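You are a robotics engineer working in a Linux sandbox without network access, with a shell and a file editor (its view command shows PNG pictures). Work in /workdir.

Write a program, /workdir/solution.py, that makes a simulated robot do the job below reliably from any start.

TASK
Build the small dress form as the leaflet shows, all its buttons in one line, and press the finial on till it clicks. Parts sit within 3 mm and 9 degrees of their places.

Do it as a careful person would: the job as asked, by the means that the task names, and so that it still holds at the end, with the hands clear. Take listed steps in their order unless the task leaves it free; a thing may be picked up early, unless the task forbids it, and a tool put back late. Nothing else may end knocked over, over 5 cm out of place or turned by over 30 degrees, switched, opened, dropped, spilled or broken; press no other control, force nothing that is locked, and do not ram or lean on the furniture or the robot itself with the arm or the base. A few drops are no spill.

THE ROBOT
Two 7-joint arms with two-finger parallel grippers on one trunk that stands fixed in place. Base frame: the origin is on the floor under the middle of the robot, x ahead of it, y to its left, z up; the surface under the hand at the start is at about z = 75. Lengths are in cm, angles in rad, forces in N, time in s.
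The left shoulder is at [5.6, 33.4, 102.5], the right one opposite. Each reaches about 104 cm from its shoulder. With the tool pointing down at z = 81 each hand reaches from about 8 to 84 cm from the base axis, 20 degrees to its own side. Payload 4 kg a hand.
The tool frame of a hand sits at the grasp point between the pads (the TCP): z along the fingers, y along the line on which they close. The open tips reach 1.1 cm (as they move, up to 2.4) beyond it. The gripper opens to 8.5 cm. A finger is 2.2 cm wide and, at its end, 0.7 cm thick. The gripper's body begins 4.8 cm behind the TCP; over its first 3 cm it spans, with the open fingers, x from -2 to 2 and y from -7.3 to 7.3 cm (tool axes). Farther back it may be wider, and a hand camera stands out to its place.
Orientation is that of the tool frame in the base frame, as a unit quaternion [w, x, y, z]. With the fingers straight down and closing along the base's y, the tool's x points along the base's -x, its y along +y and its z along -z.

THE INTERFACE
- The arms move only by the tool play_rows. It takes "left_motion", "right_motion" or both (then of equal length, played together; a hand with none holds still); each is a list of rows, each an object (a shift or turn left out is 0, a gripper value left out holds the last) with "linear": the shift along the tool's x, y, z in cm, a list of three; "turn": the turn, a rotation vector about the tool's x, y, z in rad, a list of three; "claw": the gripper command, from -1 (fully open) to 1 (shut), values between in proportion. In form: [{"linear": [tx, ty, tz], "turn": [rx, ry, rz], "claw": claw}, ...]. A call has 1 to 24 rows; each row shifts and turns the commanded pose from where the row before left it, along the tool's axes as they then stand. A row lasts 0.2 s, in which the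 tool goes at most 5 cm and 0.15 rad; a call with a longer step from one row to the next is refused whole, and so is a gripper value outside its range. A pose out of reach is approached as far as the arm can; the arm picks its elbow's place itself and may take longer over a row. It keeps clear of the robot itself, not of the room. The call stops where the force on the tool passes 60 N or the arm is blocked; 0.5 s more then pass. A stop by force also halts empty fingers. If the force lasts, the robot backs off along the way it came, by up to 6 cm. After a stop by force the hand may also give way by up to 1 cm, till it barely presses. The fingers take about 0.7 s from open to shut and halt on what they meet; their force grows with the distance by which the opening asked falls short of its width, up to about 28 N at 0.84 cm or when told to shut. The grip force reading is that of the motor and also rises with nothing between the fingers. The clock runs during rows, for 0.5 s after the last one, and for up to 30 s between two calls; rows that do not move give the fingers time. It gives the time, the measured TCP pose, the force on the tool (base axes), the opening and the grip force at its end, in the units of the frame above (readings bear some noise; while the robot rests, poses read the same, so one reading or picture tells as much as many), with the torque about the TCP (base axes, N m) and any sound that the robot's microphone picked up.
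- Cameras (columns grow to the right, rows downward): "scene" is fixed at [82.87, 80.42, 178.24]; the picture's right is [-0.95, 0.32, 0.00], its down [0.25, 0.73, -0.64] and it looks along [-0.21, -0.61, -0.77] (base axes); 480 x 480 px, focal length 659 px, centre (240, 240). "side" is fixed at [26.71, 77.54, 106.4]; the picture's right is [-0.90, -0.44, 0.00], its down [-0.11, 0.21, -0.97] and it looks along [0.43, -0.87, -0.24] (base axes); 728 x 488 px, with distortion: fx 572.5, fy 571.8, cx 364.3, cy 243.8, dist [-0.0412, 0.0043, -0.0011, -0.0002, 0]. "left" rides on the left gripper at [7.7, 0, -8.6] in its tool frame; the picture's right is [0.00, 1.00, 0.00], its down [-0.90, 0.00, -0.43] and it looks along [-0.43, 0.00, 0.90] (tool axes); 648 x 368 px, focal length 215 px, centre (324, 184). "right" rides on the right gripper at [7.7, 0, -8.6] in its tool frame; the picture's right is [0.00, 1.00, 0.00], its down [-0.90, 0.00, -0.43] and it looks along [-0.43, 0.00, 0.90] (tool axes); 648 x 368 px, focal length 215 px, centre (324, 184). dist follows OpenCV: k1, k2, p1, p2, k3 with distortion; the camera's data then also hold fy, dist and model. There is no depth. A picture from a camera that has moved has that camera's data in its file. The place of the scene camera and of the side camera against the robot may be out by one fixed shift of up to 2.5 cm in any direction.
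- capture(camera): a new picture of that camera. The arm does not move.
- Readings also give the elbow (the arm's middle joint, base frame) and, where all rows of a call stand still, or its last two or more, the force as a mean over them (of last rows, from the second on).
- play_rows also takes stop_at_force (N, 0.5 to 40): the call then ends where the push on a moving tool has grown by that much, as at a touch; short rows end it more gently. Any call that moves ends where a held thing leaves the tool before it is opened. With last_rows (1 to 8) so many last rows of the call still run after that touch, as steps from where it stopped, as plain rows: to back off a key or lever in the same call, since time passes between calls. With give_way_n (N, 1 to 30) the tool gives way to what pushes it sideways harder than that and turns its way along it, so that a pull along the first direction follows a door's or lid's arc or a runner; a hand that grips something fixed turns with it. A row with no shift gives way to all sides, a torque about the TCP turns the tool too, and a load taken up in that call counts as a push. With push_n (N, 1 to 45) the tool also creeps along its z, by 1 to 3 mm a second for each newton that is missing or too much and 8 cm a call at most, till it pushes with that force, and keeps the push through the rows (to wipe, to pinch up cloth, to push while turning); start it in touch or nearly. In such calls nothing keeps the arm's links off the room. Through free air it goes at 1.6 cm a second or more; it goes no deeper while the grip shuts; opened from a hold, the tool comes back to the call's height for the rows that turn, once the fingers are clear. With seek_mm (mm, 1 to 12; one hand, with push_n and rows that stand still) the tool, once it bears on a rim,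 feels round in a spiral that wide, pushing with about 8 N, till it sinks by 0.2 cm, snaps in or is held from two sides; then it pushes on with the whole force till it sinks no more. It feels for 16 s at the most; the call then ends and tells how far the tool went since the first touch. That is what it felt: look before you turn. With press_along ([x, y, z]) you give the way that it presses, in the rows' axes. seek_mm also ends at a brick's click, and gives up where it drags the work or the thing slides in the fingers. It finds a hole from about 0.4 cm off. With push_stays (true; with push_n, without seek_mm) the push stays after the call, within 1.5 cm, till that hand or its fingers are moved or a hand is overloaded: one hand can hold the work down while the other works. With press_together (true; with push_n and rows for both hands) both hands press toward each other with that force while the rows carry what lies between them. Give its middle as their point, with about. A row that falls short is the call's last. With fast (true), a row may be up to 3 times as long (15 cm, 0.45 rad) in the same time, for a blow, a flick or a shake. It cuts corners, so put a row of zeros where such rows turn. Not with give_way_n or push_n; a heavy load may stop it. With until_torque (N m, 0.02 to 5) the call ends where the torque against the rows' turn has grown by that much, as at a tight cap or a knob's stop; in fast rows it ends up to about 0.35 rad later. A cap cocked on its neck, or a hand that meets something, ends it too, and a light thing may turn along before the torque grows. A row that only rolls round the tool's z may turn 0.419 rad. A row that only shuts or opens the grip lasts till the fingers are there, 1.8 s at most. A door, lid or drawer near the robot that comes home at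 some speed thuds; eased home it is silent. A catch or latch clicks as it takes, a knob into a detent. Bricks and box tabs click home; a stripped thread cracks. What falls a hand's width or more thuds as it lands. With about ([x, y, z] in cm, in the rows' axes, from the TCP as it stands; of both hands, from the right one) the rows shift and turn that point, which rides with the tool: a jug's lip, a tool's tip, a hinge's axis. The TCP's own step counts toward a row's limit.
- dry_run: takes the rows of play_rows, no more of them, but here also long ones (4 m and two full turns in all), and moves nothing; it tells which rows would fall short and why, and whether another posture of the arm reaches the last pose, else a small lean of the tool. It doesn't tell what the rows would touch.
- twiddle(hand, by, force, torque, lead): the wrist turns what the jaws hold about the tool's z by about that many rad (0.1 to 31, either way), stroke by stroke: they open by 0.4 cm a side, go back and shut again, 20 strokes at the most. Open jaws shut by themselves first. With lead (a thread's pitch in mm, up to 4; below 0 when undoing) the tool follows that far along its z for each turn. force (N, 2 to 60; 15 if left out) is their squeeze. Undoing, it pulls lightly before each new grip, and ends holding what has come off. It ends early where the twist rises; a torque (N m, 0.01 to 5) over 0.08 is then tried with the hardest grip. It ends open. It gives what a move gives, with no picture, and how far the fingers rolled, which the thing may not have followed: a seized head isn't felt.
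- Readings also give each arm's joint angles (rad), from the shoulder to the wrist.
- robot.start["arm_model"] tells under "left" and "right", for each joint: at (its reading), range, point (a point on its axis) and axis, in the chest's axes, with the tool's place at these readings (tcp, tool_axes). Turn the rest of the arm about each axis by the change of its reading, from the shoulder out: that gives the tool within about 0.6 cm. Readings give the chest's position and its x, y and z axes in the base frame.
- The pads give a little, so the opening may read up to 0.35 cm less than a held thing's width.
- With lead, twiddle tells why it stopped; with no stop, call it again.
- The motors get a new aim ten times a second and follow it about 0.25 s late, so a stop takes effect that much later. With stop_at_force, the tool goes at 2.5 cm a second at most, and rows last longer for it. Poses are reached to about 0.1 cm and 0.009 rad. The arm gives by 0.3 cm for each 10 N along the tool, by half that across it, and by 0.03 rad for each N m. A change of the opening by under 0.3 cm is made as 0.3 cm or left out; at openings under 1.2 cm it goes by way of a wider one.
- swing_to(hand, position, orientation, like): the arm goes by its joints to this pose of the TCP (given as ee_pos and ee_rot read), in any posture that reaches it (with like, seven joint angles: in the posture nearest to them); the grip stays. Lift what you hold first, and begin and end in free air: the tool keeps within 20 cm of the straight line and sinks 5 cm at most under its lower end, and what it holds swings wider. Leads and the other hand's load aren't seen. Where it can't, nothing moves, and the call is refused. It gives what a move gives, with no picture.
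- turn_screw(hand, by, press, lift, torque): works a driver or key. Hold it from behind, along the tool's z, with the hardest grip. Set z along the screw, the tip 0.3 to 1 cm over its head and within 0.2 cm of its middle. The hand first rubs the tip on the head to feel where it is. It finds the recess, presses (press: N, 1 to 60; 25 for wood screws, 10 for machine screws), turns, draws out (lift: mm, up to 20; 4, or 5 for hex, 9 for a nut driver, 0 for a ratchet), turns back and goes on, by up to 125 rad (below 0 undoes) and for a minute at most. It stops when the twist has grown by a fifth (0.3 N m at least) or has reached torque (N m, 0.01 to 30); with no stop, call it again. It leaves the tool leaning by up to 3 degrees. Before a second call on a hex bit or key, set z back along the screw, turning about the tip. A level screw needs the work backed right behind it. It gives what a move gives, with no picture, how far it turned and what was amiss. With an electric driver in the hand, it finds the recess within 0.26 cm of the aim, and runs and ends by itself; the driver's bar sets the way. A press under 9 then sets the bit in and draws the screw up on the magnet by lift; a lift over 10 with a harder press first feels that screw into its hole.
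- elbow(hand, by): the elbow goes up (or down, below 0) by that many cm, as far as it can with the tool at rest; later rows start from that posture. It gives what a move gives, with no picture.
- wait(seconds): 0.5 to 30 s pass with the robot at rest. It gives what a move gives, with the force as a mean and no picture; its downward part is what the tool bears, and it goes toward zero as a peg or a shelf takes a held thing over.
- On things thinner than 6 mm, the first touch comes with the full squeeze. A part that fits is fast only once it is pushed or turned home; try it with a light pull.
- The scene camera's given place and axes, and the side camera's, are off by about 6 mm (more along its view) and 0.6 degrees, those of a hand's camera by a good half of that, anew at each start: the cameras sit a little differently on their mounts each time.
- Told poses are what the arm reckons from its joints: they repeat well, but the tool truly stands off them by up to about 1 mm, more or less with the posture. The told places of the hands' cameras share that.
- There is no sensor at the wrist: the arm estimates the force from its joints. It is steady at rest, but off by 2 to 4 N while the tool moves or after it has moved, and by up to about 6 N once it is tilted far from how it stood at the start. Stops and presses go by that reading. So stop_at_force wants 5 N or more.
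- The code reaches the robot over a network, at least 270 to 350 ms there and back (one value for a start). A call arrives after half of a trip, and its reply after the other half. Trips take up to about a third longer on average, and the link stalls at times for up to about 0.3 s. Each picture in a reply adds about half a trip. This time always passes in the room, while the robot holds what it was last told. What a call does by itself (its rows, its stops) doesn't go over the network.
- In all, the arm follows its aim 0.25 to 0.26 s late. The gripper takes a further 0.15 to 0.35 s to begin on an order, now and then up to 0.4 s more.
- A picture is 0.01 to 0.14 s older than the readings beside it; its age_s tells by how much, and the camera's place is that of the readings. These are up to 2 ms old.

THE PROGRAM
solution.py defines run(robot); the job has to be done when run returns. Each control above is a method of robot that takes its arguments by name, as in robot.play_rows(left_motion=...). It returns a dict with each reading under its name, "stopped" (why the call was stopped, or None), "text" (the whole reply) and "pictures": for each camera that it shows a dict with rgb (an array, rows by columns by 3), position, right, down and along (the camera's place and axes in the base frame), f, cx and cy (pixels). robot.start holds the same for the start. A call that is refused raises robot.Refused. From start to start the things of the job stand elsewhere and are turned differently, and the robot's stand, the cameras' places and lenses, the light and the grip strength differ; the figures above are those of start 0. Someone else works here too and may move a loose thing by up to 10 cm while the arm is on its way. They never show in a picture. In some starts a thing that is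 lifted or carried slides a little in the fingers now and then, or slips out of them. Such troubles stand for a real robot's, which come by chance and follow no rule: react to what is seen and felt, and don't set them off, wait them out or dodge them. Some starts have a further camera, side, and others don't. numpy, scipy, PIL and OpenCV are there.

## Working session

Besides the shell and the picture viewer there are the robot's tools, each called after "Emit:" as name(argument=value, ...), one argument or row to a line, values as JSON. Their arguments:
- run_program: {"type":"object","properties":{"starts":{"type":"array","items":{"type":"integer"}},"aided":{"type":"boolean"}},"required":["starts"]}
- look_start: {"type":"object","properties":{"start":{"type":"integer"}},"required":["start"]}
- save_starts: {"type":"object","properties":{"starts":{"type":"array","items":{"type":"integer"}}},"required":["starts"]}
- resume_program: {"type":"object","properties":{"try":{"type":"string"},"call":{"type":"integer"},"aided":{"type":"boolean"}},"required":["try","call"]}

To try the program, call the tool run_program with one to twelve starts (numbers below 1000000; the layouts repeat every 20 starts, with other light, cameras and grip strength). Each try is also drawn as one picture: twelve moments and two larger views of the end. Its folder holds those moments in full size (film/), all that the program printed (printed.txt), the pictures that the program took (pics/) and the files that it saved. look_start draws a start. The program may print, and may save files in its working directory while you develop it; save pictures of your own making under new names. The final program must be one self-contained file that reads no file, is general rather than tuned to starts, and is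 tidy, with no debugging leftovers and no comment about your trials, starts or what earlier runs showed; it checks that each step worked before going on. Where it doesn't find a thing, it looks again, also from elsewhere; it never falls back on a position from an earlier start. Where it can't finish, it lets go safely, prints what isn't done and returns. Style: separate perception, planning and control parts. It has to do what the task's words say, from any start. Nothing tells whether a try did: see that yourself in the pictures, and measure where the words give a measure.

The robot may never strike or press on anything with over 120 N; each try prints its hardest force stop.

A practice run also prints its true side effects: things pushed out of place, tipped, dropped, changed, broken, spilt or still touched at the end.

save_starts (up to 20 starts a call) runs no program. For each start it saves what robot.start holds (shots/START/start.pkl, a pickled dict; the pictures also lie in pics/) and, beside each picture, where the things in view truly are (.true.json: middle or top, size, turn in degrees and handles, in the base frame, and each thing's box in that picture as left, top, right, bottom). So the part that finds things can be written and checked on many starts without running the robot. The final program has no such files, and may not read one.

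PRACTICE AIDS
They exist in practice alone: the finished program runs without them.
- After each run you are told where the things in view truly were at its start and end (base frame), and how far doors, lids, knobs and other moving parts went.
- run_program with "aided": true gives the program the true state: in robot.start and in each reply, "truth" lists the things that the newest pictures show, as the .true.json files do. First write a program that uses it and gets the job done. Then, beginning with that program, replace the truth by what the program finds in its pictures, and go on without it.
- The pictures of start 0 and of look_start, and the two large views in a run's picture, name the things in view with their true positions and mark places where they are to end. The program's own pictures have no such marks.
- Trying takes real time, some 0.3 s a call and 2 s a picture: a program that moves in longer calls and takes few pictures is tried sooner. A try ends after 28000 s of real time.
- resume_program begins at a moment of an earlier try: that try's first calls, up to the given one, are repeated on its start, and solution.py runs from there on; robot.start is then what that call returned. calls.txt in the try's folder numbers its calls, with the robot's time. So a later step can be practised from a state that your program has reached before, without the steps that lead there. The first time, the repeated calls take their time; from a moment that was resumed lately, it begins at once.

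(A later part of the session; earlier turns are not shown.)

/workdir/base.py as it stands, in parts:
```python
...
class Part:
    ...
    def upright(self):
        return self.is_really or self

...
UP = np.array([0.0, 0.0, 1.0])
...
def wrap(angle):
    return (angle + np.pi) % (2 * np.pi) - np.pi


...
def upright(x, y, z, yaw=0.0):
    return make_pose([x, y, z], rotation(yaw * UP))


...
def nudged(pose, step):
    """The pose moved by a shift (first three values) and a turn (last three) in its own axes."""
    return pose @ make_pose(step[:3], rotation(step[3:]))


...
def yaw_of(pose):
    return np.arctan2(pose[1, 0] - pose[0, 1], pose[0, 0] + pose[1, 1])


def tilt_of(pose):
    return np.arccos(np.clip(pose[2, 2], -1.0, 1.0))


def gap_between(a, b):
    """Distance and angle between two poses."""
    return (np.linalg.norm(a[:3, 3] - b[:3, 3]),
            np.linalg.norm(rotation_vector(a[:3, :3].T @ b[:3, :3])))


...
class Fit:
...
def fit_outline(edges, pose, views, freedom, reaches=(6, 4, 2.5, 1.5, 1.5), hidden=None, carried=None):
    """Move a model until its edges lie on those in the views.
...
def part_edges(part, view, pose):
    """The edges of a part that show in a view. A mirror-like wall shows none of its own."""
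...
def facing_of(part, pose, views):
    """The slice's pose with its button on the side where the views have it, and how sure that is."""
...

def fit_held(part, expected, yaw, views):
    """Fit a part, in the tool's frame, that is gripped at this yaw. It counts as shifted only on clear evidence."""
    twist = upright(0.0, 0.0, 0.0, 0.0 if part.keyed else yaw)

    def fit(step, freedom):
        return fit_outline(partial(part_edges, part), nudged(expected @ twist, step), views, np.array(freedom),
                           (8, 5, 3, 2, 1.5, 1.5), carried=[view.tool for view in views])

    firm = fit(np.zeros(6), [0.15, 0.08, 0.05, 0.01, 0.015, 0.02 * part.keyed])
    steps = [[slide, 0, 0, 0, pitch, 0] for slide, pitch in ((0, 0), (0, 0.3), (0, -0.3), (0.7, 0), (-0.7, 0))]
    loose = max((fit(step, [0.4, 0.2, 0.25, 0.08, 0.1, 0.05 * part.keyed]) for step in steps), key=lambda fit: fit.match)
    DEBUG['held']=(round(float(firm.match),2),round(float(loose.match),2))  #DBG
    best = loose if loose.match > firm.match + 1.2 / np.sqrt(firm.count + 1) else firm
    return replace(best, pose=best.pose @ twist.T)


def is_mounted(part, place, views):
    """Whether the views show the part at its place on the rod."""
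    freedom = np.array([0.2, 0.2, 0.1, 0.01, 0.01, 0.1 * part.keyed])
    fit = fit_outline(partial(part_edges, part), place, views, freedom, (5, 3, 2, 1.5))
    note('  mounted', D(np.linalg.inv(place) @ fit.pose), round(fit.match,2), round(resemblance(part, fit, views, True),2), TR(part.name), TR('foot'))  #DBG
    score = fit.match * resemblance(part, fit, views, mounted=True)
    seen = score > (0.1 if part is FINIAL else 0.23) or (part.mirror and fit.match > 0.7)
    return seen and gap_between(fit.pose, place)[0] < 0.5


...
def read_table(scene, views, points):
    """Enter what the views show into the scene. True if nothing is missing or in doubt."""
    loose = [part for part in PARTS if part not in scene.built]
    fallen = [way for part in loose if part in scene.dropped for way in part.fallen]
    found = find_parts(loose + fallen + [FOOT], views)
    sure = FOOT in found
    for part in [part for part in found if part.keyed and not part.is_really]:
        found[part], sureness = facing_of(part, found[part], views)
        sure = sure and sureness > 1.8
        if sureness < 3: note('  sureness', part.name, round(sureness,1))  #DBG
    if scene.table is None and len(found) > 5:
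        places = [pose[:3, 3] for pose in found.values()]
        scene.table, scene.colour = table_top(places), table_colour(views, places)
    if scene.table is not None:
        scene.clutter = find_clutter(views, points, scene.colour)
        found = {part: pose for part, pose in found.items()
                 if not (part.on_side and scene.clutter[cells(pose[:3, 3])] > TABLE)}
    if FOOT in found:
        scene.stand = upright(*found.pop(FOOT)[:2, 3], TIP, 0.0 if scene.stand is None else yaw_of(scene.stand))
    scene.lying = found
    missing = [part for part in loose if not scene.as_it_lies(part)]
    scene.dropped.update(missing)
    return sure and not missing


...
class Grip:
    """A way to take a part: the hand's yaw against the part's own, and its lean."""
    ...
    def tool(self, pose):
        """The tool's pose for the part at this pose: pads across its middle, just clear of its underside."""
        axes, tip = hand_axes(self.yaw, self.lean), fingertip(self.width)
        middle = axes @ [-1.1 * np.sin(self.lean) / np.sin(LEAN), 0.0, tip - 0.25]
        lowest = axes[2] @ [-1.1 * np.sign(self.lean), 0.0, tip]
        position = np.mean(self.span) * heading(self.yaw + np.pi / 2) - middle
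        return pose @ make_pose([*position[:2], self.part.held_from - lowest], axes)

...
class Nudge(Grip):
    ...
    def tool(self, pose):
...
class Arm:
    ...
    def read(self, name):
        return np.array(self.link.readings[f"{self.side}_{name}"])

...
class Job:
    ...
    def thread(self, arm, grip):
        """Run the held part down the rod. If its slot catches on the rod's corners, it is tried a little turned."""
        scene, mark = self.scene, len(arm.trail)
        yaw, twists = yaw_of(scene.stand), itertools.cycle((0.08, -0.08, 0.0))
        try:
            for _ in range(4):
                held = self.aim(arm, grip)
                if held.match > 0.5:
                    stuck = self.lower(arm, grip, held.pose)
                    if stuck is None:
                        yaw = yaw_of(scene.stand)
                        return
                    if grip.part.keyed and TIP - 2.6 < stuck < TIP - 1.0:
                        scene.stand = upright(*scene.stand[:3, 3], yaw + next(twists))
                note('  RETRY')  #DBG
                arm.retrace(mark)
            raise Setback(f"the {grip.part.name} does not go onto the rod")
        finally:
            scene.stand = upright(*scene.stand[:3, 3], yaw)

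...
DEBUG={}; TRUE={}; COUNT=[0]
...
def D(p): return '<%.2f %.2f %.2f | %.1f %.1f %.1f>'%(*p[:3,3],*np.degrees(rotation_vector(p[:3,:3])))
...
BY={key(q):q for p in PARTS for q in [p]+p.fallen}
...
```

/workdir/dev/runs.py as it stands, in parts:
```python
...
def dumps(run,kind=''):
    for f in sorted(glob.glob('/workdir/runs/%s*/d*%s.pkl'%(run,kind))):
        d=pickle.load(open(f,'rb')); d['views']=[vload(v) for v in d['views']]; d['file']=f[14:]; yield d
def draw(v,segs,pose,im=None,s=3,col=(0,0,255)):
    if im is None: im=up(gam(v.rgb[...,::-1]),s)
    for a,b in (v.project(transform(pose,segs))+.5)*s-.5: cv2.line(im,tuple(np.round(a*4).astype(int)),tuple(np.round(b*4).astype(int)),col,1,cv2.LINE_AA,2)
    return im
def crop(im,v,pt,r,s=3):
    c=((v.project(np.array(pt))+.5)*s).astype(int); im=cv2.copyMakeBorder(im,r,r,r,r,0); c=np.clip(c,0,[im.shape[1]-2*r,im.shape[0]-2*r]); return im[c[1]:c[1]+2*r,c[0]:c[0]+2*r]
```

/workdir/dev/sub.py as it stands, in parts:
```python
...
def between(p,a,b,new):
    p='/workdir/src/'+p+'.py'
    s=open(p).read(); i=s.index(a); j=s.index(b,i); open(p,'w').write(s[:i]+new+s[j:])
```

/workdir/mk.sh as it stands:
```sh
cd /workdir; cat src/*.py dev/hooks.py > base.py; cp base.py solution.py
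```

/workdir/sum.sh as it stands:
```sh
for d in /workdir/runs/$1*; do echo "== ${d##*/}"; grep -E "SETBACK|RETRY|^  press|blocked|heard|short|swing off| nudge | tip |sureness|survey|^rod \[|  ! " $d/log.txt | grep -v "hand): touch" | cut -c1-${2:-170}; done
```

Emit:
resume_program(
  try="021_start13",
  call=344,
  aided=true,
)

```text
start 13: the program ran to its end; ended at 2494 s after 770 calls; force stops 0; side effects: none; picture: runs/024_start13/film.png
truly, at the start (base frame, cm): dress form foot middle [64.1, -3.3, 87.2], turned 167.0 degrees; turned column middle [48.6, -39.0, 76.6], turned -40.0 degrees; hip disc middle [51.7, -3.6, 75.4], turned -120.0 degrees; blue slice middle [57.7, 30.0, 75.8], turned 144.0 degrees; yellow slice middle [40.8, -27.7, 75.8], turned 148.0 degrees; green slice middle [44.2, 6.5, 75.8], turned -91.0 degrees; pink slice middle [70.2, 28.1, 75.8], turned -18.0 degrees; purple slice middle [48.1, -13.9, 75.8], turned -110.0 degrees; orange slice middle [61.0, 14.7, 75.8], turned 68.0 degrees; teal slice middle [57.4, -19.5, 75.8], turned -98.0 degrees; red slice middle [45.2, 24.0, 75.8], turned -108.0 degrees; cream shoulder slice middle [70.6, 15.1, 76.0], turned 75.0 degrees; neck piece middle [67.7, -14.9, 75.7], turned -179.0 degrees; neck ring middle [67.1, -40.1, 75.4], turned -83.0 degrees; top finial middle [72.0, -37.4, 76.3], turned -131.0 degrees; book middle [72.3, -25.7, 78.9], turned -96.0 degrees
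truly, at the end (base frame, cm): dress form foot middle [64.1, -3.2, 87.2], turned 166.0 degrees; turned column middle [64.1, -3.3, 78.6], turned -41.0 degrees; hip disc middle [64.1, -3.2, 80.6], turned -118.0 degrees; blue slice middle [64.1, -3.2, 81.9], turned -15.0 degrees; yellow slice middle [64.1, -3.3, 83.5], turned -15.0 degrees; green slice middle [64.1, -3.2, 85.1], turned -15.0 degrees; pink slice middle [64.1, -3.2, 86.7], turned -15.0 degrees; purple slice middle [64.0, -3.5, 88.2], turned -15.0 degrees; orange slice middle [63.9, -3.8, 89.8], turned -16.0 degrees; teal slice middle [64.0, -3.8, 91.4], turned -14.0 degrees; red slice middle [64.1, -3.4, 93.0], turned -14.0 degrees; cream shoulder slice middle [64.1, -3.2, 94.9], turned -14.0 degrees; neck piece middle [64.1, -3.3, 96.6], turned -122.0 degrees; neck ring middle [64.2, -3.3, 97.8], turned -83.0 degrees; top finial middle [64.1, -3.2, 99.8], turned 172.0 degrees
Setback: the right arm fell short: stopped in row 6 (right hand): the held thing left the tool; the commanded pose is now the measured one.
Done: the form is built and the finial has clicked.
```

```bash
cd /workdir && grep -E "^empty" runs/024*/log.txt; awk '/^[0-9.]+ call/{on=($0~/green|teal|red slice/)} on' runs/024*/log.txt | grep -vE "spot|stand|hand\): touch" | cut -c1-150
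```

```text
empty [4.05, 4.05, 4.95, 4.97, 4.49, 4.43]
empty [4.05, 4.08, 4.95, 4.97, 4.49, 4.48]
799.9 call 356 d 1 green slice shift right lean 0.0 yaw 0.0 to [44.50 6.00 75.00 y-14.1 t0.0]
  grip 5.24 5.05 26.4 [-0.6 -0.3  0.4]
  down [-0.04  0.03 -0.  ] [-0.4 -1.   1.7] 5.05
848.8 call 377 d 4 green slice mount right lean 1.03 yaw 3.14 to [64.19 -3.19 84.30 y-14.1 t0.0]
  grip 5.24 5.05 25.5 [-1.5  0.7  2.1]
  held <0.06 0.02 -0.15 | -0.3 -0.6 0.1> (0.62, 0.68) 400 [55.02 -0.86 100.43 y-13.9 t0.6] T[54.9, -0.9, 100.8] y-14.0 t1
    at 12.48 96.78 [-1.1 -2.6  2.8] 4.81
    at 0.85 85.15 [-5.8 -3.3  4.3] 4.81
    at 0.41 84.71 [-2.9 -2.8  3.2] 4.81
    at 0.45 84.75 [-1.9 -3.2  2.5] 4.81
  mounted <0.09 -0.01 -0.01 | -0.0 -0.0 -0.9> 0.87 0.79 T[64.1, -3.2, 85.1] y-14.0 t0 T[64.1, -3.2, 87.2] y166.0 t0
1339.3 call 594 d 31 teal slice nudge right lean 0.0 yaw 2.88 to [60.04 -14.90 75.03 y-97.8 t0.0]
survey 1487.6 missing [] fallen []
rod fits [(0.71, 167), (0.7, 165), (0.69, 162), (0.64, 151), (0.62, 38), (0.6, 44)]
rod [64.18 -3.20 99.53 y-14.5 t0.1] 0.7 T[64.1, -3.2, 87.2] y166.0 t0
1529.2 call 675 d 34 teal slice shift right lean 0.0 yaw 0.0 to [53.50 -10.50 75.00 y-18.7 t0.0]
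  grip 5.7 5.43 22.3 [-1.3 -2.6  4.2]
  down [0.05 0.01 1.01] [-1.4 -1.6 -0.2] 5.13
1573.6 call 694 d 37 teal slice mount right lean 1.03 yaw 3.14 to [64.18 -3.20 90.70 y-18.7 t0.0]
  grip 5.7 5.43 21.5 [-2.7 -1.7  5.1]
  held <0.02 -0.15 -0.32 | 8.0 0.7 0.3> (0.37, 0.84) 346 [54.96 -0.23 100.20 y-18.8 t8.0] T[54.6, -0.9, 100.8] y-19.0 t9
    at 7.18 97.88 [-2.3 -0.9  2.5] 5.16
    at 7.18 97.88 [-2.2 -1.2  1.8] 5.16
  RETRY
  held <0.03 -0.15 -0.35 | 8.1 1.6 0.2> (0.19, 0.81) 342 [54.75 -1.02 100.14 y-14.1 t8.2] T[54.5, -1.7, 100.8] y-14.0 t9
    at 5.95 96.65 [-2.2 -2.1  3.2] 5.16
    at 0.84 91.54 [-4.9 -0.9  3.2] 5.13
    at 0.12 90.82 [-1.4  0.4  4.5] 5.13
  mounted <-0.01 -0.03 0.02 | -0.0 -0.1 -0.4> 0.71 0.52 T[64.0, -3.8, 91.5] y-14.0 t0 T[64.1, -3.2, 87.2] y166.0 t0
    short right 0.52 0.01 [-1.2   0.16 -0.94  1.56 -2.89 -0.46  2.98]
1674.0 call 741 d 42 red slice shift left lean 0.0 yaw 3.14 to [46.00 22.50 75.00 y-14.1 t0.0]
  grip 4.8 4.56 21.3 [ 0.2 -1.   2.7]
  down [-0.    0.02  0.41] [-1.1 -0.8  0.7] 4.43
1719.4 call 760 d 45 red slice mount right lean 1.03 yaw 3.14 to [64.19 -3.24 92.30 y-14.1 t0.0]
  grip 4.8 4.51 22.6 [-0.9  0.1  7.2]
  held <-0.02 -0.08 -0.47 | 6.6 0.9 -0.2> (0.41, 0.79) 367 [54.20 -0.86 100.01 y-14.4 t6.5] T[54.1, -1.1, 100.8] y-14.0 t7
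    at 4.34 96.64 [-1.7 -0.6  3. ] 4.29
    at 0.81 93.11 [-0.6 -0.6  4.7] 4.29
    at 0.04 92.34 [-3.8 -0.5  6.9] 4.24
  mounted <0.07 -0.00 -0.00 | 0.1 -0.0 -0.3> 0.66 0.6 T[64.1, -3.5, 93.0] y-14.0 t0 T[64.1, -3.2, 87.2] y166.0 t0
```

```bash
cd /workdir; awk '/^[0-9.]+ call/{on=($0~/pink|purple|orange slice/)} on' runs/024*/log.txt | grep -vE "spot|hand\): touch|option" | cut -c1-150; sh sum.sh 021 130 | grep -vE "^survey|^rod|^  press"
```

```text
925.1 call 410 d 8 pink slice shift left lean 0.25 yaw 3.14 to [56.50 6.00 75.00 y-14.1 t0.0]
  grip 4.48 4.32 38.6 [ 0.4 -0.9  0.8]
  down [ 0.04 -0.06  0.09] [-1.   0.4  4.8] 4.32
971.0 call 429 d 11 pink slice mount right lean 1.03 yaw 3.14 to [64.18 -3.18 85.90 y-14.1 t0.0]
  grip 4.48 4.35 38.2 [-1.1 -0.3  3.4]
  held <-0.06 -0.00 0.06 | 0.1 0.3 0.8> (0.87, 0.88) 369 [56.04 -1.23 100.59 y-13.4 t0.2] T[56.0, -1.2, 101.3] y-14.0 t0
  stand [64.27 -3.25 99.50 y-14.1 t0.0] 0.65 85 T[64.1, -3.2, 87.2] y166.0 t0
    at 10.76 96.66 [-2.6 -1.4  0.8] 4.35
    at 0.8 86.7 [ 0.1 -1.4  2.8] 4.35
    at 0.07 85.97 [-3.6 -1.   7. ] 4.35
  mounted <-0.13 -0.04 0.00 | -0.0 -0.0 -1.5> 0.81 0.77 T[64.1, -3.2, 86.7] y-14.0 t0 T[64.1, -3.2, 87.2] y166.0 t0
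1045.9 call 461 d 15 purple slice shift right lean 0.0 yaw 4.71 to [53.50 -9.00 75.00 y-14.1 t0.0]
  grip 6.98 6.89 38.5 [ 0.6 -1.4  1.8]
  down [ 0.02 -0.03 -0.02] [-1.5 -2.2  1.1] 6.89
1096.0 call 480 d 18 purple slice mount right lean 1.03 yaw 3.14 to [64.27 -3.25 87.50 y-14.1 t0.0]
  grip 4.98 4.91 38.3 [-3.1 -0.4  2.9]
  held <0.01 0.02 0.03 | 0.1 -0.2 0.6> (0.82, 0.86) 260 [55.88 -1.17 100.55 y-13.5 t0.2] T[55.7, -1.4, 101.4] y-13.0 t0
  stand [64.23 -3.22 99.50 y-14.1 t0.0] 0.62 77 T[64.1, -3.2, 87.2] y166.0 t0
    at 9.1 96.6 [ 0.6 -2.9  2.5] 4.91
    at 0.83 88.33 [ 0.6 -2.4  2.4] 4.91
    at -0.21 87.29 [ 0.8 -2.6  3.1] 4.91
  mounted <-0.09 -0.05 0.00 | 0.0 -0.0 -0.8> 0.84 0.8 T[64.0, -3.5, 88.3] y-15.0 t0 T[64.1, -3.2, 87.2] y166.0 t0
1166.4 call 510 d 22 orange slice shift left lean 0.0 yaw 3.14 to [61.00 13.50 75.00 y-14.1 t0.0]
  grip 5.66 5.59 39.1 [-0.6 -0.7  0.8]
  down [0.05 0.02 0.03] [-0.1 -0.5  1.9] 5.59
1210.2 call 529 d 25 orange slice mount right lean 1.03 yaw 3.14 to [64.23 -3.22 89.10 y-14.1 t0.0]
  grip 5.66 5.64 39.0 [-2.7 -1.6  2.1]
  held <-0.01 0.01 0.03 | -0.1 -0.3 -0.2> (0.68, 0.68) 264 [55.11 -0.90 100.52 y-14.6 t0.3] T[54.8, -1.6, 101.5] y-15.0 t8
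  stand [64.18 -3.23 99.50 y-14.1 t0.0] 0.65 75 T[64.1, -3.2, 87.2] y166.0 t0
    at 8.35 97.45 [ 0.3 -2.7  1.5] 5.56
    at 8.29 97.39 [-1.5 -2.8  2. ] 5.56
  RETRY
  held <-0.05 -0.19 0.24 | -7.1 -1.3 -1.0> (0.51, 0.88) 261 [54.89 -1.89 100.74 y-10.5 t7.0] T[54.7, -2.4, 101.5] y-10.0 t8
  stand [64.18 -3.22 99.50 y-9.5 t0.0] 0.62 77 T[64.1, -3.2, 87.2] y166.0 t0
    at 8.81 97.91 [-1.  -0.1  0.8] 5.56
    at 8.81 97.91 [-0.7 -0.5  0.9] 5.56
  RETRY
  held <0.05 -0.14 0.15 | -5.6 -2.7 -2.3> (0.52, 0.82) 263 [55.27 -0.40 100.71 y-20.6 t6.1] T[54.9, -0.9, 101.6] y-19.0 t8
  stand [64.19 -3.26 99.50 y-18.7 t0.0] 0.64 73 T[64.1, -3.2, 87.2] y166.0 t0
    at 7.95 97.05 [-1.8 -1.7  8.7] 5.56
    at 0.93 90.03 [-3.4  0.6  9.1] 5.56
    at -0.03 89.07 [-1.5 -0.9 13.2] 5.56
    short right 0.75 0.018 [ 0.31  0.74 -0.87  1.64 -1.47 -1.32  1.01]
  mounted <-0.05 -0.10 0.02 | -0.0 -0.1 1.7> 0.81 0.77 T[63.9, -3.8, 89.9] y-16.0 t0 T[64.1, -3.2, 87.2] y166.0 t0
== 021_start11
SETBACK 1058.4 the red slice is not where it should be
  sureness shoulder slice 2.9
SETBACK 1643.2 the finial has shifted in the fingers
    short left 1.09 0.014 [ 0.35  0.82 -0.77  1.46 -1.53 -1.49  1.08]
    ! 1891.2 {'heard': 'snap'} 
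== 021_start12
SETBACK 1065.0 the teal slice is not where it should be
    short left 0.63 0.011 [ 0.63  1.32 -0.3   0.81  2.12 -0.52 -1.46]
SETBACK 1602.0 the neck ring is not where it should be
SETBACK 1762.9 the neck ring is not where it should be
SETBACK 1923.5 the neck ring is not where it should be
    ! 2246.0 {'heard': 'snap'} 
== 021_start13
    ! 295.0 {} stopped in row 5 (right hand): the held thing left the tool; the commanded pose is now the measured one
SETBACK 314.8 the hip disc has slipped out
1260.2 call 547 d 60 teal slice nudge right lean 0.0 yaw 2.88 to [60.04 -14.90 75.03 y-97.8 t0.0]
    ! 1589.2 {} stopped in row 5 (left hand): the held thing left the tool; the commanded pose is now the measured one
SETBACK 1607.6 the red slice has slipped out
    ! 1770.9 {} stopped in row 5 (left hand): the held thing left the tool; the commanded pose is now the measured one
SETBACK 1789.2 the red slice has slipped out
    ! 2058.1 {} stopped in row 5 (left hand): the held thing left the tool; the commanded pose is now the measured one
SETBACK 2076.0 the red slice has slipped out
    ! 2345.9 {} stopped in row 5 (left hand): the held thing left the tool; the commanded pose is now the measured one
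SETBACK 2363.6 the red slice has slipped out
SETBACK 2523.4 the red slice is not where it should be
    ! 2792.8 {} stopped in row 5 (left hand): the held thing left the tool; the commanded pose is now the measured one
SETBACK 2811.2 the red slice has slipped out
== 021_start14
  sureness shoulder slice 2.9
SETBACK 264.7 the turned column is not where it should be
  sureness shoulder slice 2.8
SETBACK 931.3 the yellow slice has shifted in the fingers
  sureness shoulder slice 2.5
    swing off left [-1.37  0.23 -1.22  1.55 -0.67  0.84  1.11] [-1.04  1.09 -2.32  1.56 -1.88 -1.23  2.86]
    ! 2052.2 {'heard': 'snap'} 
== 021_start15
  sureness shoulder slice 2.0
    ! 555.9 {} stopped in row 5 (right hand): the held thing left the tool; the commanded pose is now the measured one
    short right 5.3 0.026 [ 0.67  1.09 -0.92  1.9  -1.29 -1.7   0.55]
SETBACK 575.0 the right arm fell short: stopped in row 5 (right hand): the held thing left the tool; the commanded pose is now the
  sureness shoulder slice 1.5
    swing off left [-1.4   0.57 -1.73  1.54  0.64  1.45 -0.29] [-1.23  0.89 -2.08  1.55 -1.68 -1.14  2.45]
    ! 1853.2 {'heard': 'snap'} 
```

```bash
cd /workdir && cat > dev/evalface.py <<'E'
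from dev.runs import *
from collections import defaultdict
import base; base.note=lambda *a:None
R=defaultdict(list); N={'shoulder slice':'cream shoulder slice'}
for run in sys.argv[1:]:
    for d in dumps(run,'survey'):
        V=d['views']
        for n,pose in d['lying'].items():
            p=BY[n]; t=d['truth'].get(N.get(n,n))
            if not p.keyed or p.is_really or t is None: continue
            for W,tag in ((V[:12],''),(V,'+'))[:1+(len(V)>12)]:
                q,s=facing_of(p,pose,W)
                ok=abs(wrap(yaw_of(q)-np.radians(t['yaw'])))<1
                R[n+tag].append((round(float(s if ok else -s),1),d['file'][:11]))
for n,v in R.items(): print('%-16s'%n,len(v),sorted(v)[:4])
E
export OMP_NUM_THREADS=1 OPENBLAS_NUM_THREADS=1; (timeout 500 python -m dev.evalface 013 021 > /tmp/a.txt 2>&1 & timeout 500 python -m dev.evalface 017 020 024 > /tmp/b.txt 2>&1; wait); cat /tmp/a.txt /tmp/b.txt; cat dev/held.py
```

```text
pink slice       19 [(5.2, '013_start2/'), (5.4, '021_start14'), (5.6, '013_start1/'), (5.7, '013_start1/')]
purple slice     19 [(7.2, '021_start13'), (7.3, '021_start11'), (7.5, '021_start12'), (7.5, '021_start13')]
green slice      19 [(4.8, '021_start11'), (6.1, '013_start1/'), (6.4, '013_start1/'), (6.8, '021_start15')]
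shoulder slice   29 [(1.5, '021_start15'), (1.9, '013_start4/'), (1.9, '021_start15'), (2.6, '021_start14')]
orange slice     19 [(6.8, '021_start11'), (7.3, '021_start13'), (8.2, '013_start2/'), (8.2, '021_start12')]
blue slice       14 [(4.0, '021_start11'), (4.0, '021_start14'), (4.6, '013_start6/'), (4.7, '013_start1/')]
teal slice       23 [(11.6, '013_start4/'), (13.3, '021_start15'), (13.4, '021_start15'), (13.5, '013_start1/')]
red slice        29 [(7.0, '013_start2/'), (7.1, '013_start1/'), (7.1, '013_start1/'), (7.1, '013_start2/')]
yellow slice     18 [(4.0, '013_start6/'), (4.6, '013_start6/'), (4.8, '013_start4/'), (4.9, '021_start15')]
purple slice+    3 [(12.7, '021_start15'), (13.5, '013_start6/'), (13.5, '021_start14')]
shoulder slice+  6 [(4.6, '021_start15'), (6.0, '021_start14'), (7.1, '021_start13'), (7.5, '021_start13')]
blue slice+      2 [(7.8, '021_start14'), (9.3, '013_start6/')]
red slice+       6 [(12.2, '021_start15'), (15.4, '021_start14'), (19.2, '021_start13'), (22.2, '021_start13')]
pink slice+      3 [(8.2, '021_start14'), (15.6, '021_start15'), (15.8, '013_start6/')]
teal slice+      3 [(25.3, '021_start15'), (27.1, '013_start6/'), (29.7, '021_start14')]
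orange slice+    3 [(10.9, '021_start15'), (13.5, '013_start6/'), (13.8, '021_start14')]
yellow slice+    2 [(12.3, '013_start6/'), (14.6, '021_start14')]
green slice+     3 [(17.7, '021_start15'), (18.5, '021_start14'), (19.7, '013_start6/')]
pink slice       23 [(4.0, '017_start8/'), (4.6, '017_start10'), (5.5, '017_start5/'), (5.8, '017_start3/')]
purple slice     24 [(4.0, '017_start3/'), (6.2, '017_start9/'), (7.1, '020_start11'), (7.1, '020_start11')]
shoulder slice   33 [(1.2, '017_start3/'), (2.0, '017_start10'), (2.0, '017_start3/'), (2.6, '020_start11')]
blue slice       20 [(2.7, '017_start8/'), (2.8, '017_start10'), (3.8, '020_start11'), (3.8, '020_start11')]
orange slice     24 [(5.7, '017_start9/'), (6.0, '017_start3/'), (6.1, '017_start7/'), (6.4, '020_start11')]
yellow slice     23 [(3.0, '017_start7/'), (4.4, '017_start5/'), (4.4, '020_start11'), (4.5, '020_start11')]
green slice      23 [(4.4, '020_start11'), (4.4, '020_start11'), (4.6, '020_start11'), (4.6, '020_start11')]
red slice        31 [(6.6, '017_start5/'), (6.6, '017_start5/'), (7.2, '017_start9/'), (7.5, '017_start10')]
teal slice       28 [(10.8, '017_start8/'), (11.4, '017_start8/'), (11.6, '017_start10'), (12.0, '017_start9/')]
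shoulder slice+  4 [(4.7, '024_start13'), (5.7, '017_start3/'), (8.0, '017_start10'), (8.6, '017_start8/')]
red slice+       3 [(17.4, '017_start8/'), (21.5, '017_start10'), (21.9, '017_start3/')]
yellow slice+    1 [(10.9, '017_start3/')]
teal slice+      2 [(17.0, '017_start8/'), (29.3, '017_start3/')]
green slice+     1 [(18.7, '017_start3/')]
purple slice+    1 [(9.6, '017_start3/')]
pink slice+      1 [(14.5, '017_start3/')]
orange slice+    1 [(8.6, '017_start3/')]
blue slice+      1 [(10.9, '017_start3/')]
import re,glob,sys,collections
R=collections.defaultdict(list)
for f in sorted(sum([glob.glob('/workdir/runs/%s_*/log.txt'%r) for r in sys.argv[1:]],[])):
    name=None
    for l in open(f):
        m=re.match(r'[\d.]+ call \d+ d \d+ (\w+ ?\w*) (Grip|Nudge|Press|mount|shift|tip|nudge|press)',l)
        if m: name=m[1]; first=True
        m=re.match(r'  grip ([\d.]+) ([\d.]+) ([\d.]+)',l)
        if m: g=(float(m[2]),float(m[3]))
        m=re.match(r'  held <(\S+) (\S+) (\S+) \| (\S+) (\S+)',l)
        if m and first: R[name].append('%5.2f'%float(m[3])); first=False; F=R['force']; 
        if m and name=='turned column': R['force'].append('%5.0f'%g[1])
        m=re.match(r'  down \[\s*(\S+)\s+(\S+)\s+([-\d.]+)\s*\] \[.*\] ([\d.]+)',l)
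        if m: R['down '+name].append('%5.2f'%float(m[3]))
for k in sorted(R,key=lambda k:k.startswith('down')): print(k[:12].ljust(12),*R[k])
```

```bash
cd /workdir && cat > dev/evalheld.py <<'E'
from dev.runs import *
import base; base.note=lambda *a:None
N={'shoulder slice':'cream shoulder slice','finial':'top finial'}; E=[]
for run in sys.argv[1:]:
    for d in dumps(run,'aim'):
        p=BY[d['part']]; g=Grip(p,*d['grip']); V=d['views']; t=d['truth'][N.get(p.name,p.name)]
        if 'tilt' not in t or t['tilt'] is None: continue
        ex=np.linalg.inv(g.tool(np.eye(4))); h=fit_held(p,ex,g.yaw,V); w=V[-1].tool@h.pose
        e=np.degrees(tilt_of(w))-t['tilt']; E.append(e)
        if abs(e)>2.4 or t['tilt']>2.5: print(d['file'][:16],p.name,'true',t['tilt'],'fit %.1f'%np.degrees(tilt_of(w)),base.DEBUG['held'],D(np.linalg.inv(ex)@h.pose))
print(len(E),np.std(E))
E
python - <<'E'
from dev.sub import *
between('33_find','    steps = [[slide, 0, 0, 0, pitch, 0]','    DEBUG','''    guesses = np.diag([0.7, 0.0, 0.0, 0.13, 0.3, 0.0])[[0, 3, 4]]
    loose = max((fit(step, [0.4, 0.2, 0.25, 0.08, 0.1, 0.05 * part.keyed])
                 for step in (np.zeros(6), *guesses, *-guesses)), key=lambda fit: fit.match)
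''')
sub('33_find','sureness > 1.8','sureness > 2.5')
sub('60_job','itertools.cycle((0.08, -0.08, 0.0))','itertools.cycle((0.0, 0.08, -0.08))')
sub('60_job','for _ in range(4):','for _ in range(5):')
E
sh mk.sh; export OMP_NUM_THREADS=1; timeout 500 python -m dev.evalheld 021 024 019
```

```text
021_start11/d052 teal slice true 5 fit 4.5 (0.56, 0.89) <0.08 -0.23 -0.36 | 4.3 1.2 -0.5>
021_start11/d078 neck ring true 0 fit 2.8 (0.78, 0.94) <-0.02 -0.10 -0.06 | -1.7 2.0 0.0>
021_start11/d082 finial true 0 fit 17.7 (0.51, 0.78) <0.15 0.04 0.42 | -0.5 -17.6 -0.1>
021_start12/d060 teal slice true 8 fit 7.7 (0.48, 0.84) <0.03 -0.24 -0.46 | 7.7 0.8 -0.9>
021_start12/d067 red slice true 6 fit 6.4 (0.5, 0.82) <-0.00 -0.13 -0.33 | 6.4 0.0 -0.4>
021_start13/d058 orange slice true 6 fit 0.3 (0.77, 0.77) <0.09 0.02 -0.00 | -0.1 -0.1 -0.0>
021_start13/d068 teal slice true 11 fit 9.2 (0.36, 0.82) <0.05 -0.17 -0.58 | 9.1 0.6 -0.1>
021_start14/d031 yellow slice true 1 fit 12.4 (0.76, 0.83) <-0.13 -0.01 0.10 | 0.8 -12.9 0.1>
021_start14/d068 teal slice true 3 fit 2.3 (0.64, 0.85) <0.05 -0.16 -0.26 | 2.3 -0.3 -0.3>
021_start15/d016 blue slice true 1 fit 4.4 (0.52, 0.63) <0.14 0.06 -0.01 | -1.0 -3.8 -0.1>
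021_start15/d059 teal slice true 13 fit 11.6 (0.29, 0.77) <0.08 -0.13 -0.68 | 11.3 0.0 -0.2>
021_start15/d063 red slice true 5 fit 6.4 (0.55, 0.8) <0.05 -0.01 -0.22 | 4.6 4.6 -0.2>
024_start13/d027 orange slice true 8 fit 0.3 (0.68, 0.71) <-0.01 0.01 0.03 | -0.1 -0.3 -0.2>
024_start13/d028 orange slice true 8 fit 7.0 (0.51, 0.88) <-0.05 -0.19 0.24 | -7.1 -1.3 -1.0>
024_start13/d029 orange slice true 8 fit 7.0 (0.52, 0.83) <0.04 -0.16 0.16 | -6.7 -2.3 -1.9>
024_start13/d039 teal slice true 9 fit 8.0 (0.37, 0.84) <0.02 -0.15 -0.32 | 8.0 0.7 0.3>
024_start13/d040 teal slice true 9 fit 8.2 (0.19, 0.81) <0.03 -0.15 -0.35 | 8.1 1.6 0.2>
024_start13/d047 red slice true 7 fit 6.6 (0.41, 0.81) <-0.01 -0.08 -0.47 | 6.8 0.7 -0.2>
85 2.61157117345237
```

```bash
cd /workdir && cat > dev/tmp.py <<'E'
from dev.runs import *
import base; base.note=lambda *a:None
rows=[]
for run,k in (('024_start13','027'),('021_start11','082'),('021_start14','031')):
    d=next(dumps(run,k+'_aim')) if 0 else [x for x in dumps(run,'aim') if k in x['file'][-12:]][0]
    p=BY[d['part']]; g=Grip(p,*d['grip']); V=d['views']; ex=np.linalg.inv(g.tool(np.eye(4))); ims=[]
    h=fit_held(p,ex,g.yaw,V)
    for v in V:
        h1=fit_held(p,ex,g.yaw,[v]); print(run,base.DEBUG['held'],D(np.linalg.inv(ex)@h1.pose),v.opening)
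        s=3 if p.keyed else 5
        im=up(gam(v.rgb[...,::-1]),s); ims.append(crop(im.copy(),v,(v.tool@ex)[:3,3]+.8*UP,160,s))
        im=draw(v,part_edges(p,v,v.tool@h.pose),v.tool@h.pose,im,s); im=draw(v,part_edges(p,v,v.tool@ex),v.tool@ex,im,s,(255,0,0))
        ims.append(crop(im,v,(v.tool@ex)[:3,3]+.8*UP,160,s))
    rows.append(np.hstack(ims))
cv2.imwrite('v.png',np.vstack(rows))
E
python -m dev.tmp
```

```text
024_start13 (0.87, 0.93) <-0.02 0.04 0.05 | -0.2 -0.5 -1.1> 5.64
024_start13 (0.6, 0.94) <0.03 -0.17 0.17 | -6.1 -2.6 -2.2> 5.56
021_start11 (0.6, 0.97) <0.04 0.09 -0.07 | 0.2 -2.7 -0.0> 2.35
021_start11 (0.68, 0.82) <0.04 0.04 0.00 | -0.0 -0.0 -0.0> 2.35
021_start14 (0.79, 0.85) <0.05 -0.02 0.03 | -0.1 -0.2 -0.0> 5.56
021_start14 (0.74, 0.86) <0.06 0.04 -0.04 | 2.9 -1.7 -0.5> 5.56
```

View /workdir/v.png

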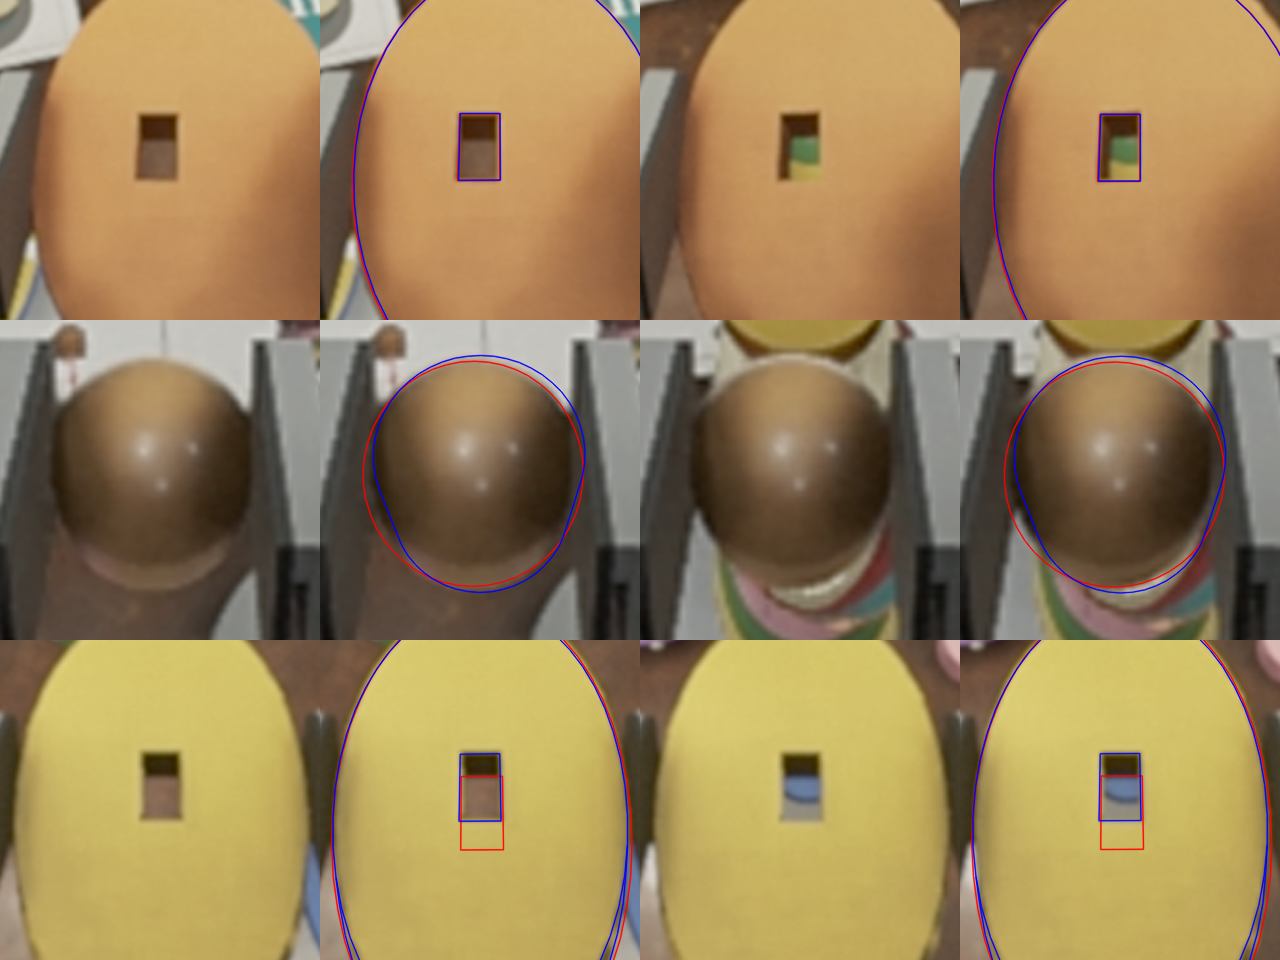

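```bash
cd /workdir && python - <<'E'
from dev.sub import *
between('33_find','def fit_held','def is_mounted','''def fit_held(part, expected, yaw, views):
    """Fit a part, in the tool's frame, that is gripped at this yaw. It counts as shifted only on clear evidence."""
    twist = upright(0.0, 0.0, 0.0, 0.0 if part.keyed else yaw)
    start = expected @ twist

    def fit(step, freedom):
        return fit_outline(partial(part_edges, part), nudged(start, step), views, np.array(freedom),
                           (8, 5, 3, 2, 1.5, 1.5), carried=[view.tool for view in views])

    def merit(fit):
        return fit.match - 0.3 * gap_between(fit.pose, start)[1]

    firm = fit(np.zeros(6), [0.15, 0.08, 0.05, 0.01, 0.015, 0.02 * part.keyed])
    guesses = np.diag([0.7, 0.0, 0.0, 0.13, 0.3, 0.0])[[0, 3, 4]]
    loose = max((fit(step, [0.4, 0.2, 0.25, 0.08, 0.1, 0.05 * part.keyed])
                 for step in (np.zeros(6), *guesses, *-guesses)), key=merit)
    DEBUG['held']=(round(float(firm.match),2),round(float(loose.match),2))  #DBG
    best = loose if merit(loose) > merit(firm) + 1.2 / np.sqrt(firm.count + 1) else firm
    return replace(best, pose=best.pose @ twist.T)


''')
s=open('dev/evalheld.py').read()
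s=s.replace("        if 'tilt' not in t or t['tilt'] is None: continue\n","        t={'tilt':0,**t}\n").replace("if abs(e)>2.4 or t['tilt']>2.5:","if abs(e)>2.4 and (p.name[:3] not in('tea','red') or run>'018'):")
open('dev/evalheld.py','w').write(s)
E
sh mk.sh; export OMP_NUM_THREADS=1; (timeout 500 python -m dev.evalheld 021 024 019 > /tmp/a.txt 2>&1 & timeout 500 python -m dev.evalheld 013 017 > /tmp/b.txt 2>&1; wait); cat /tmp/a.txt /tmp/b.txt; python -c "
from dev.runs import *
d=next(dumps('017_start3','aim')); print(d['truth']['turned column'])"
```

```text
021_start11/d078 neck ring true 0 fit 2.8 (0.78, 0.94) <-0.02 -0.10 -0.06 | -1.7 2.0 0.0>
021_start11/d082 finial true 0 fit 4.1 (0.51, 0.76) <0.07 0.13 -0.08 | 1.7 -3.5 0.0>
021_start13/d058 orange slice true 6 fit 0.3 (0.77, 0.77) <0.09 0.02 -0.00 | -0.1 -0.1 -0.0>
021_start15/d016 blue slice true 1 fit 3.8 (0.52, 0.63) <0.02 0.16 0.19 | 2.6 -2.3 -1.7>
024_start13/d027 orange slice true 8 fit 0.3 (0.68, 0.71) <-0.01 0.01 0.03 | -0.1 -0.3 -0.2>
85 1.3695511018903601
013_start6/d031_ yellow slice true 0 fit 2.4 (0.8, 0.89) <0.17 0.14 -0.24 | 2.3 -0.6 0.2>
017_start7/d008_ turned column true 4 fit 0.6 (0.88, 0.95) <0.01 0.06 -0.01 | -0.5 0.7 0.0>
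017_start7/d027_ yellow slice true 1 fit 4.1 (0.24, 0.84) <0.13 -0.01 -1.15 | 0.1 4.0 0.2>
017_start7/d035_ yellow slice true 0 fit 2.5 (0.82, 0.91) <0.17 0.06 -0.20 | 1.9 -1.3 -0.4>
017_start8/d079_ neck ring true 0 fit 2.8 (0.74, 0.88) <-0.11 -0.03 -0.05 | 2.4 -1.2 -0.1>
145 0.9067391574811507
{'name': 'turned column', 'centre': [58.1, -0.2, 102.1], 'size': [3.4, 3.4, 3.2], 'yaw': -93.0, 'tilt': 1, 'foot_top_z': [100.5, 103.7]}
```

```bash
cd /workdir; sh mk.sh; python -c "import solution"
```

```text
(no output)
```

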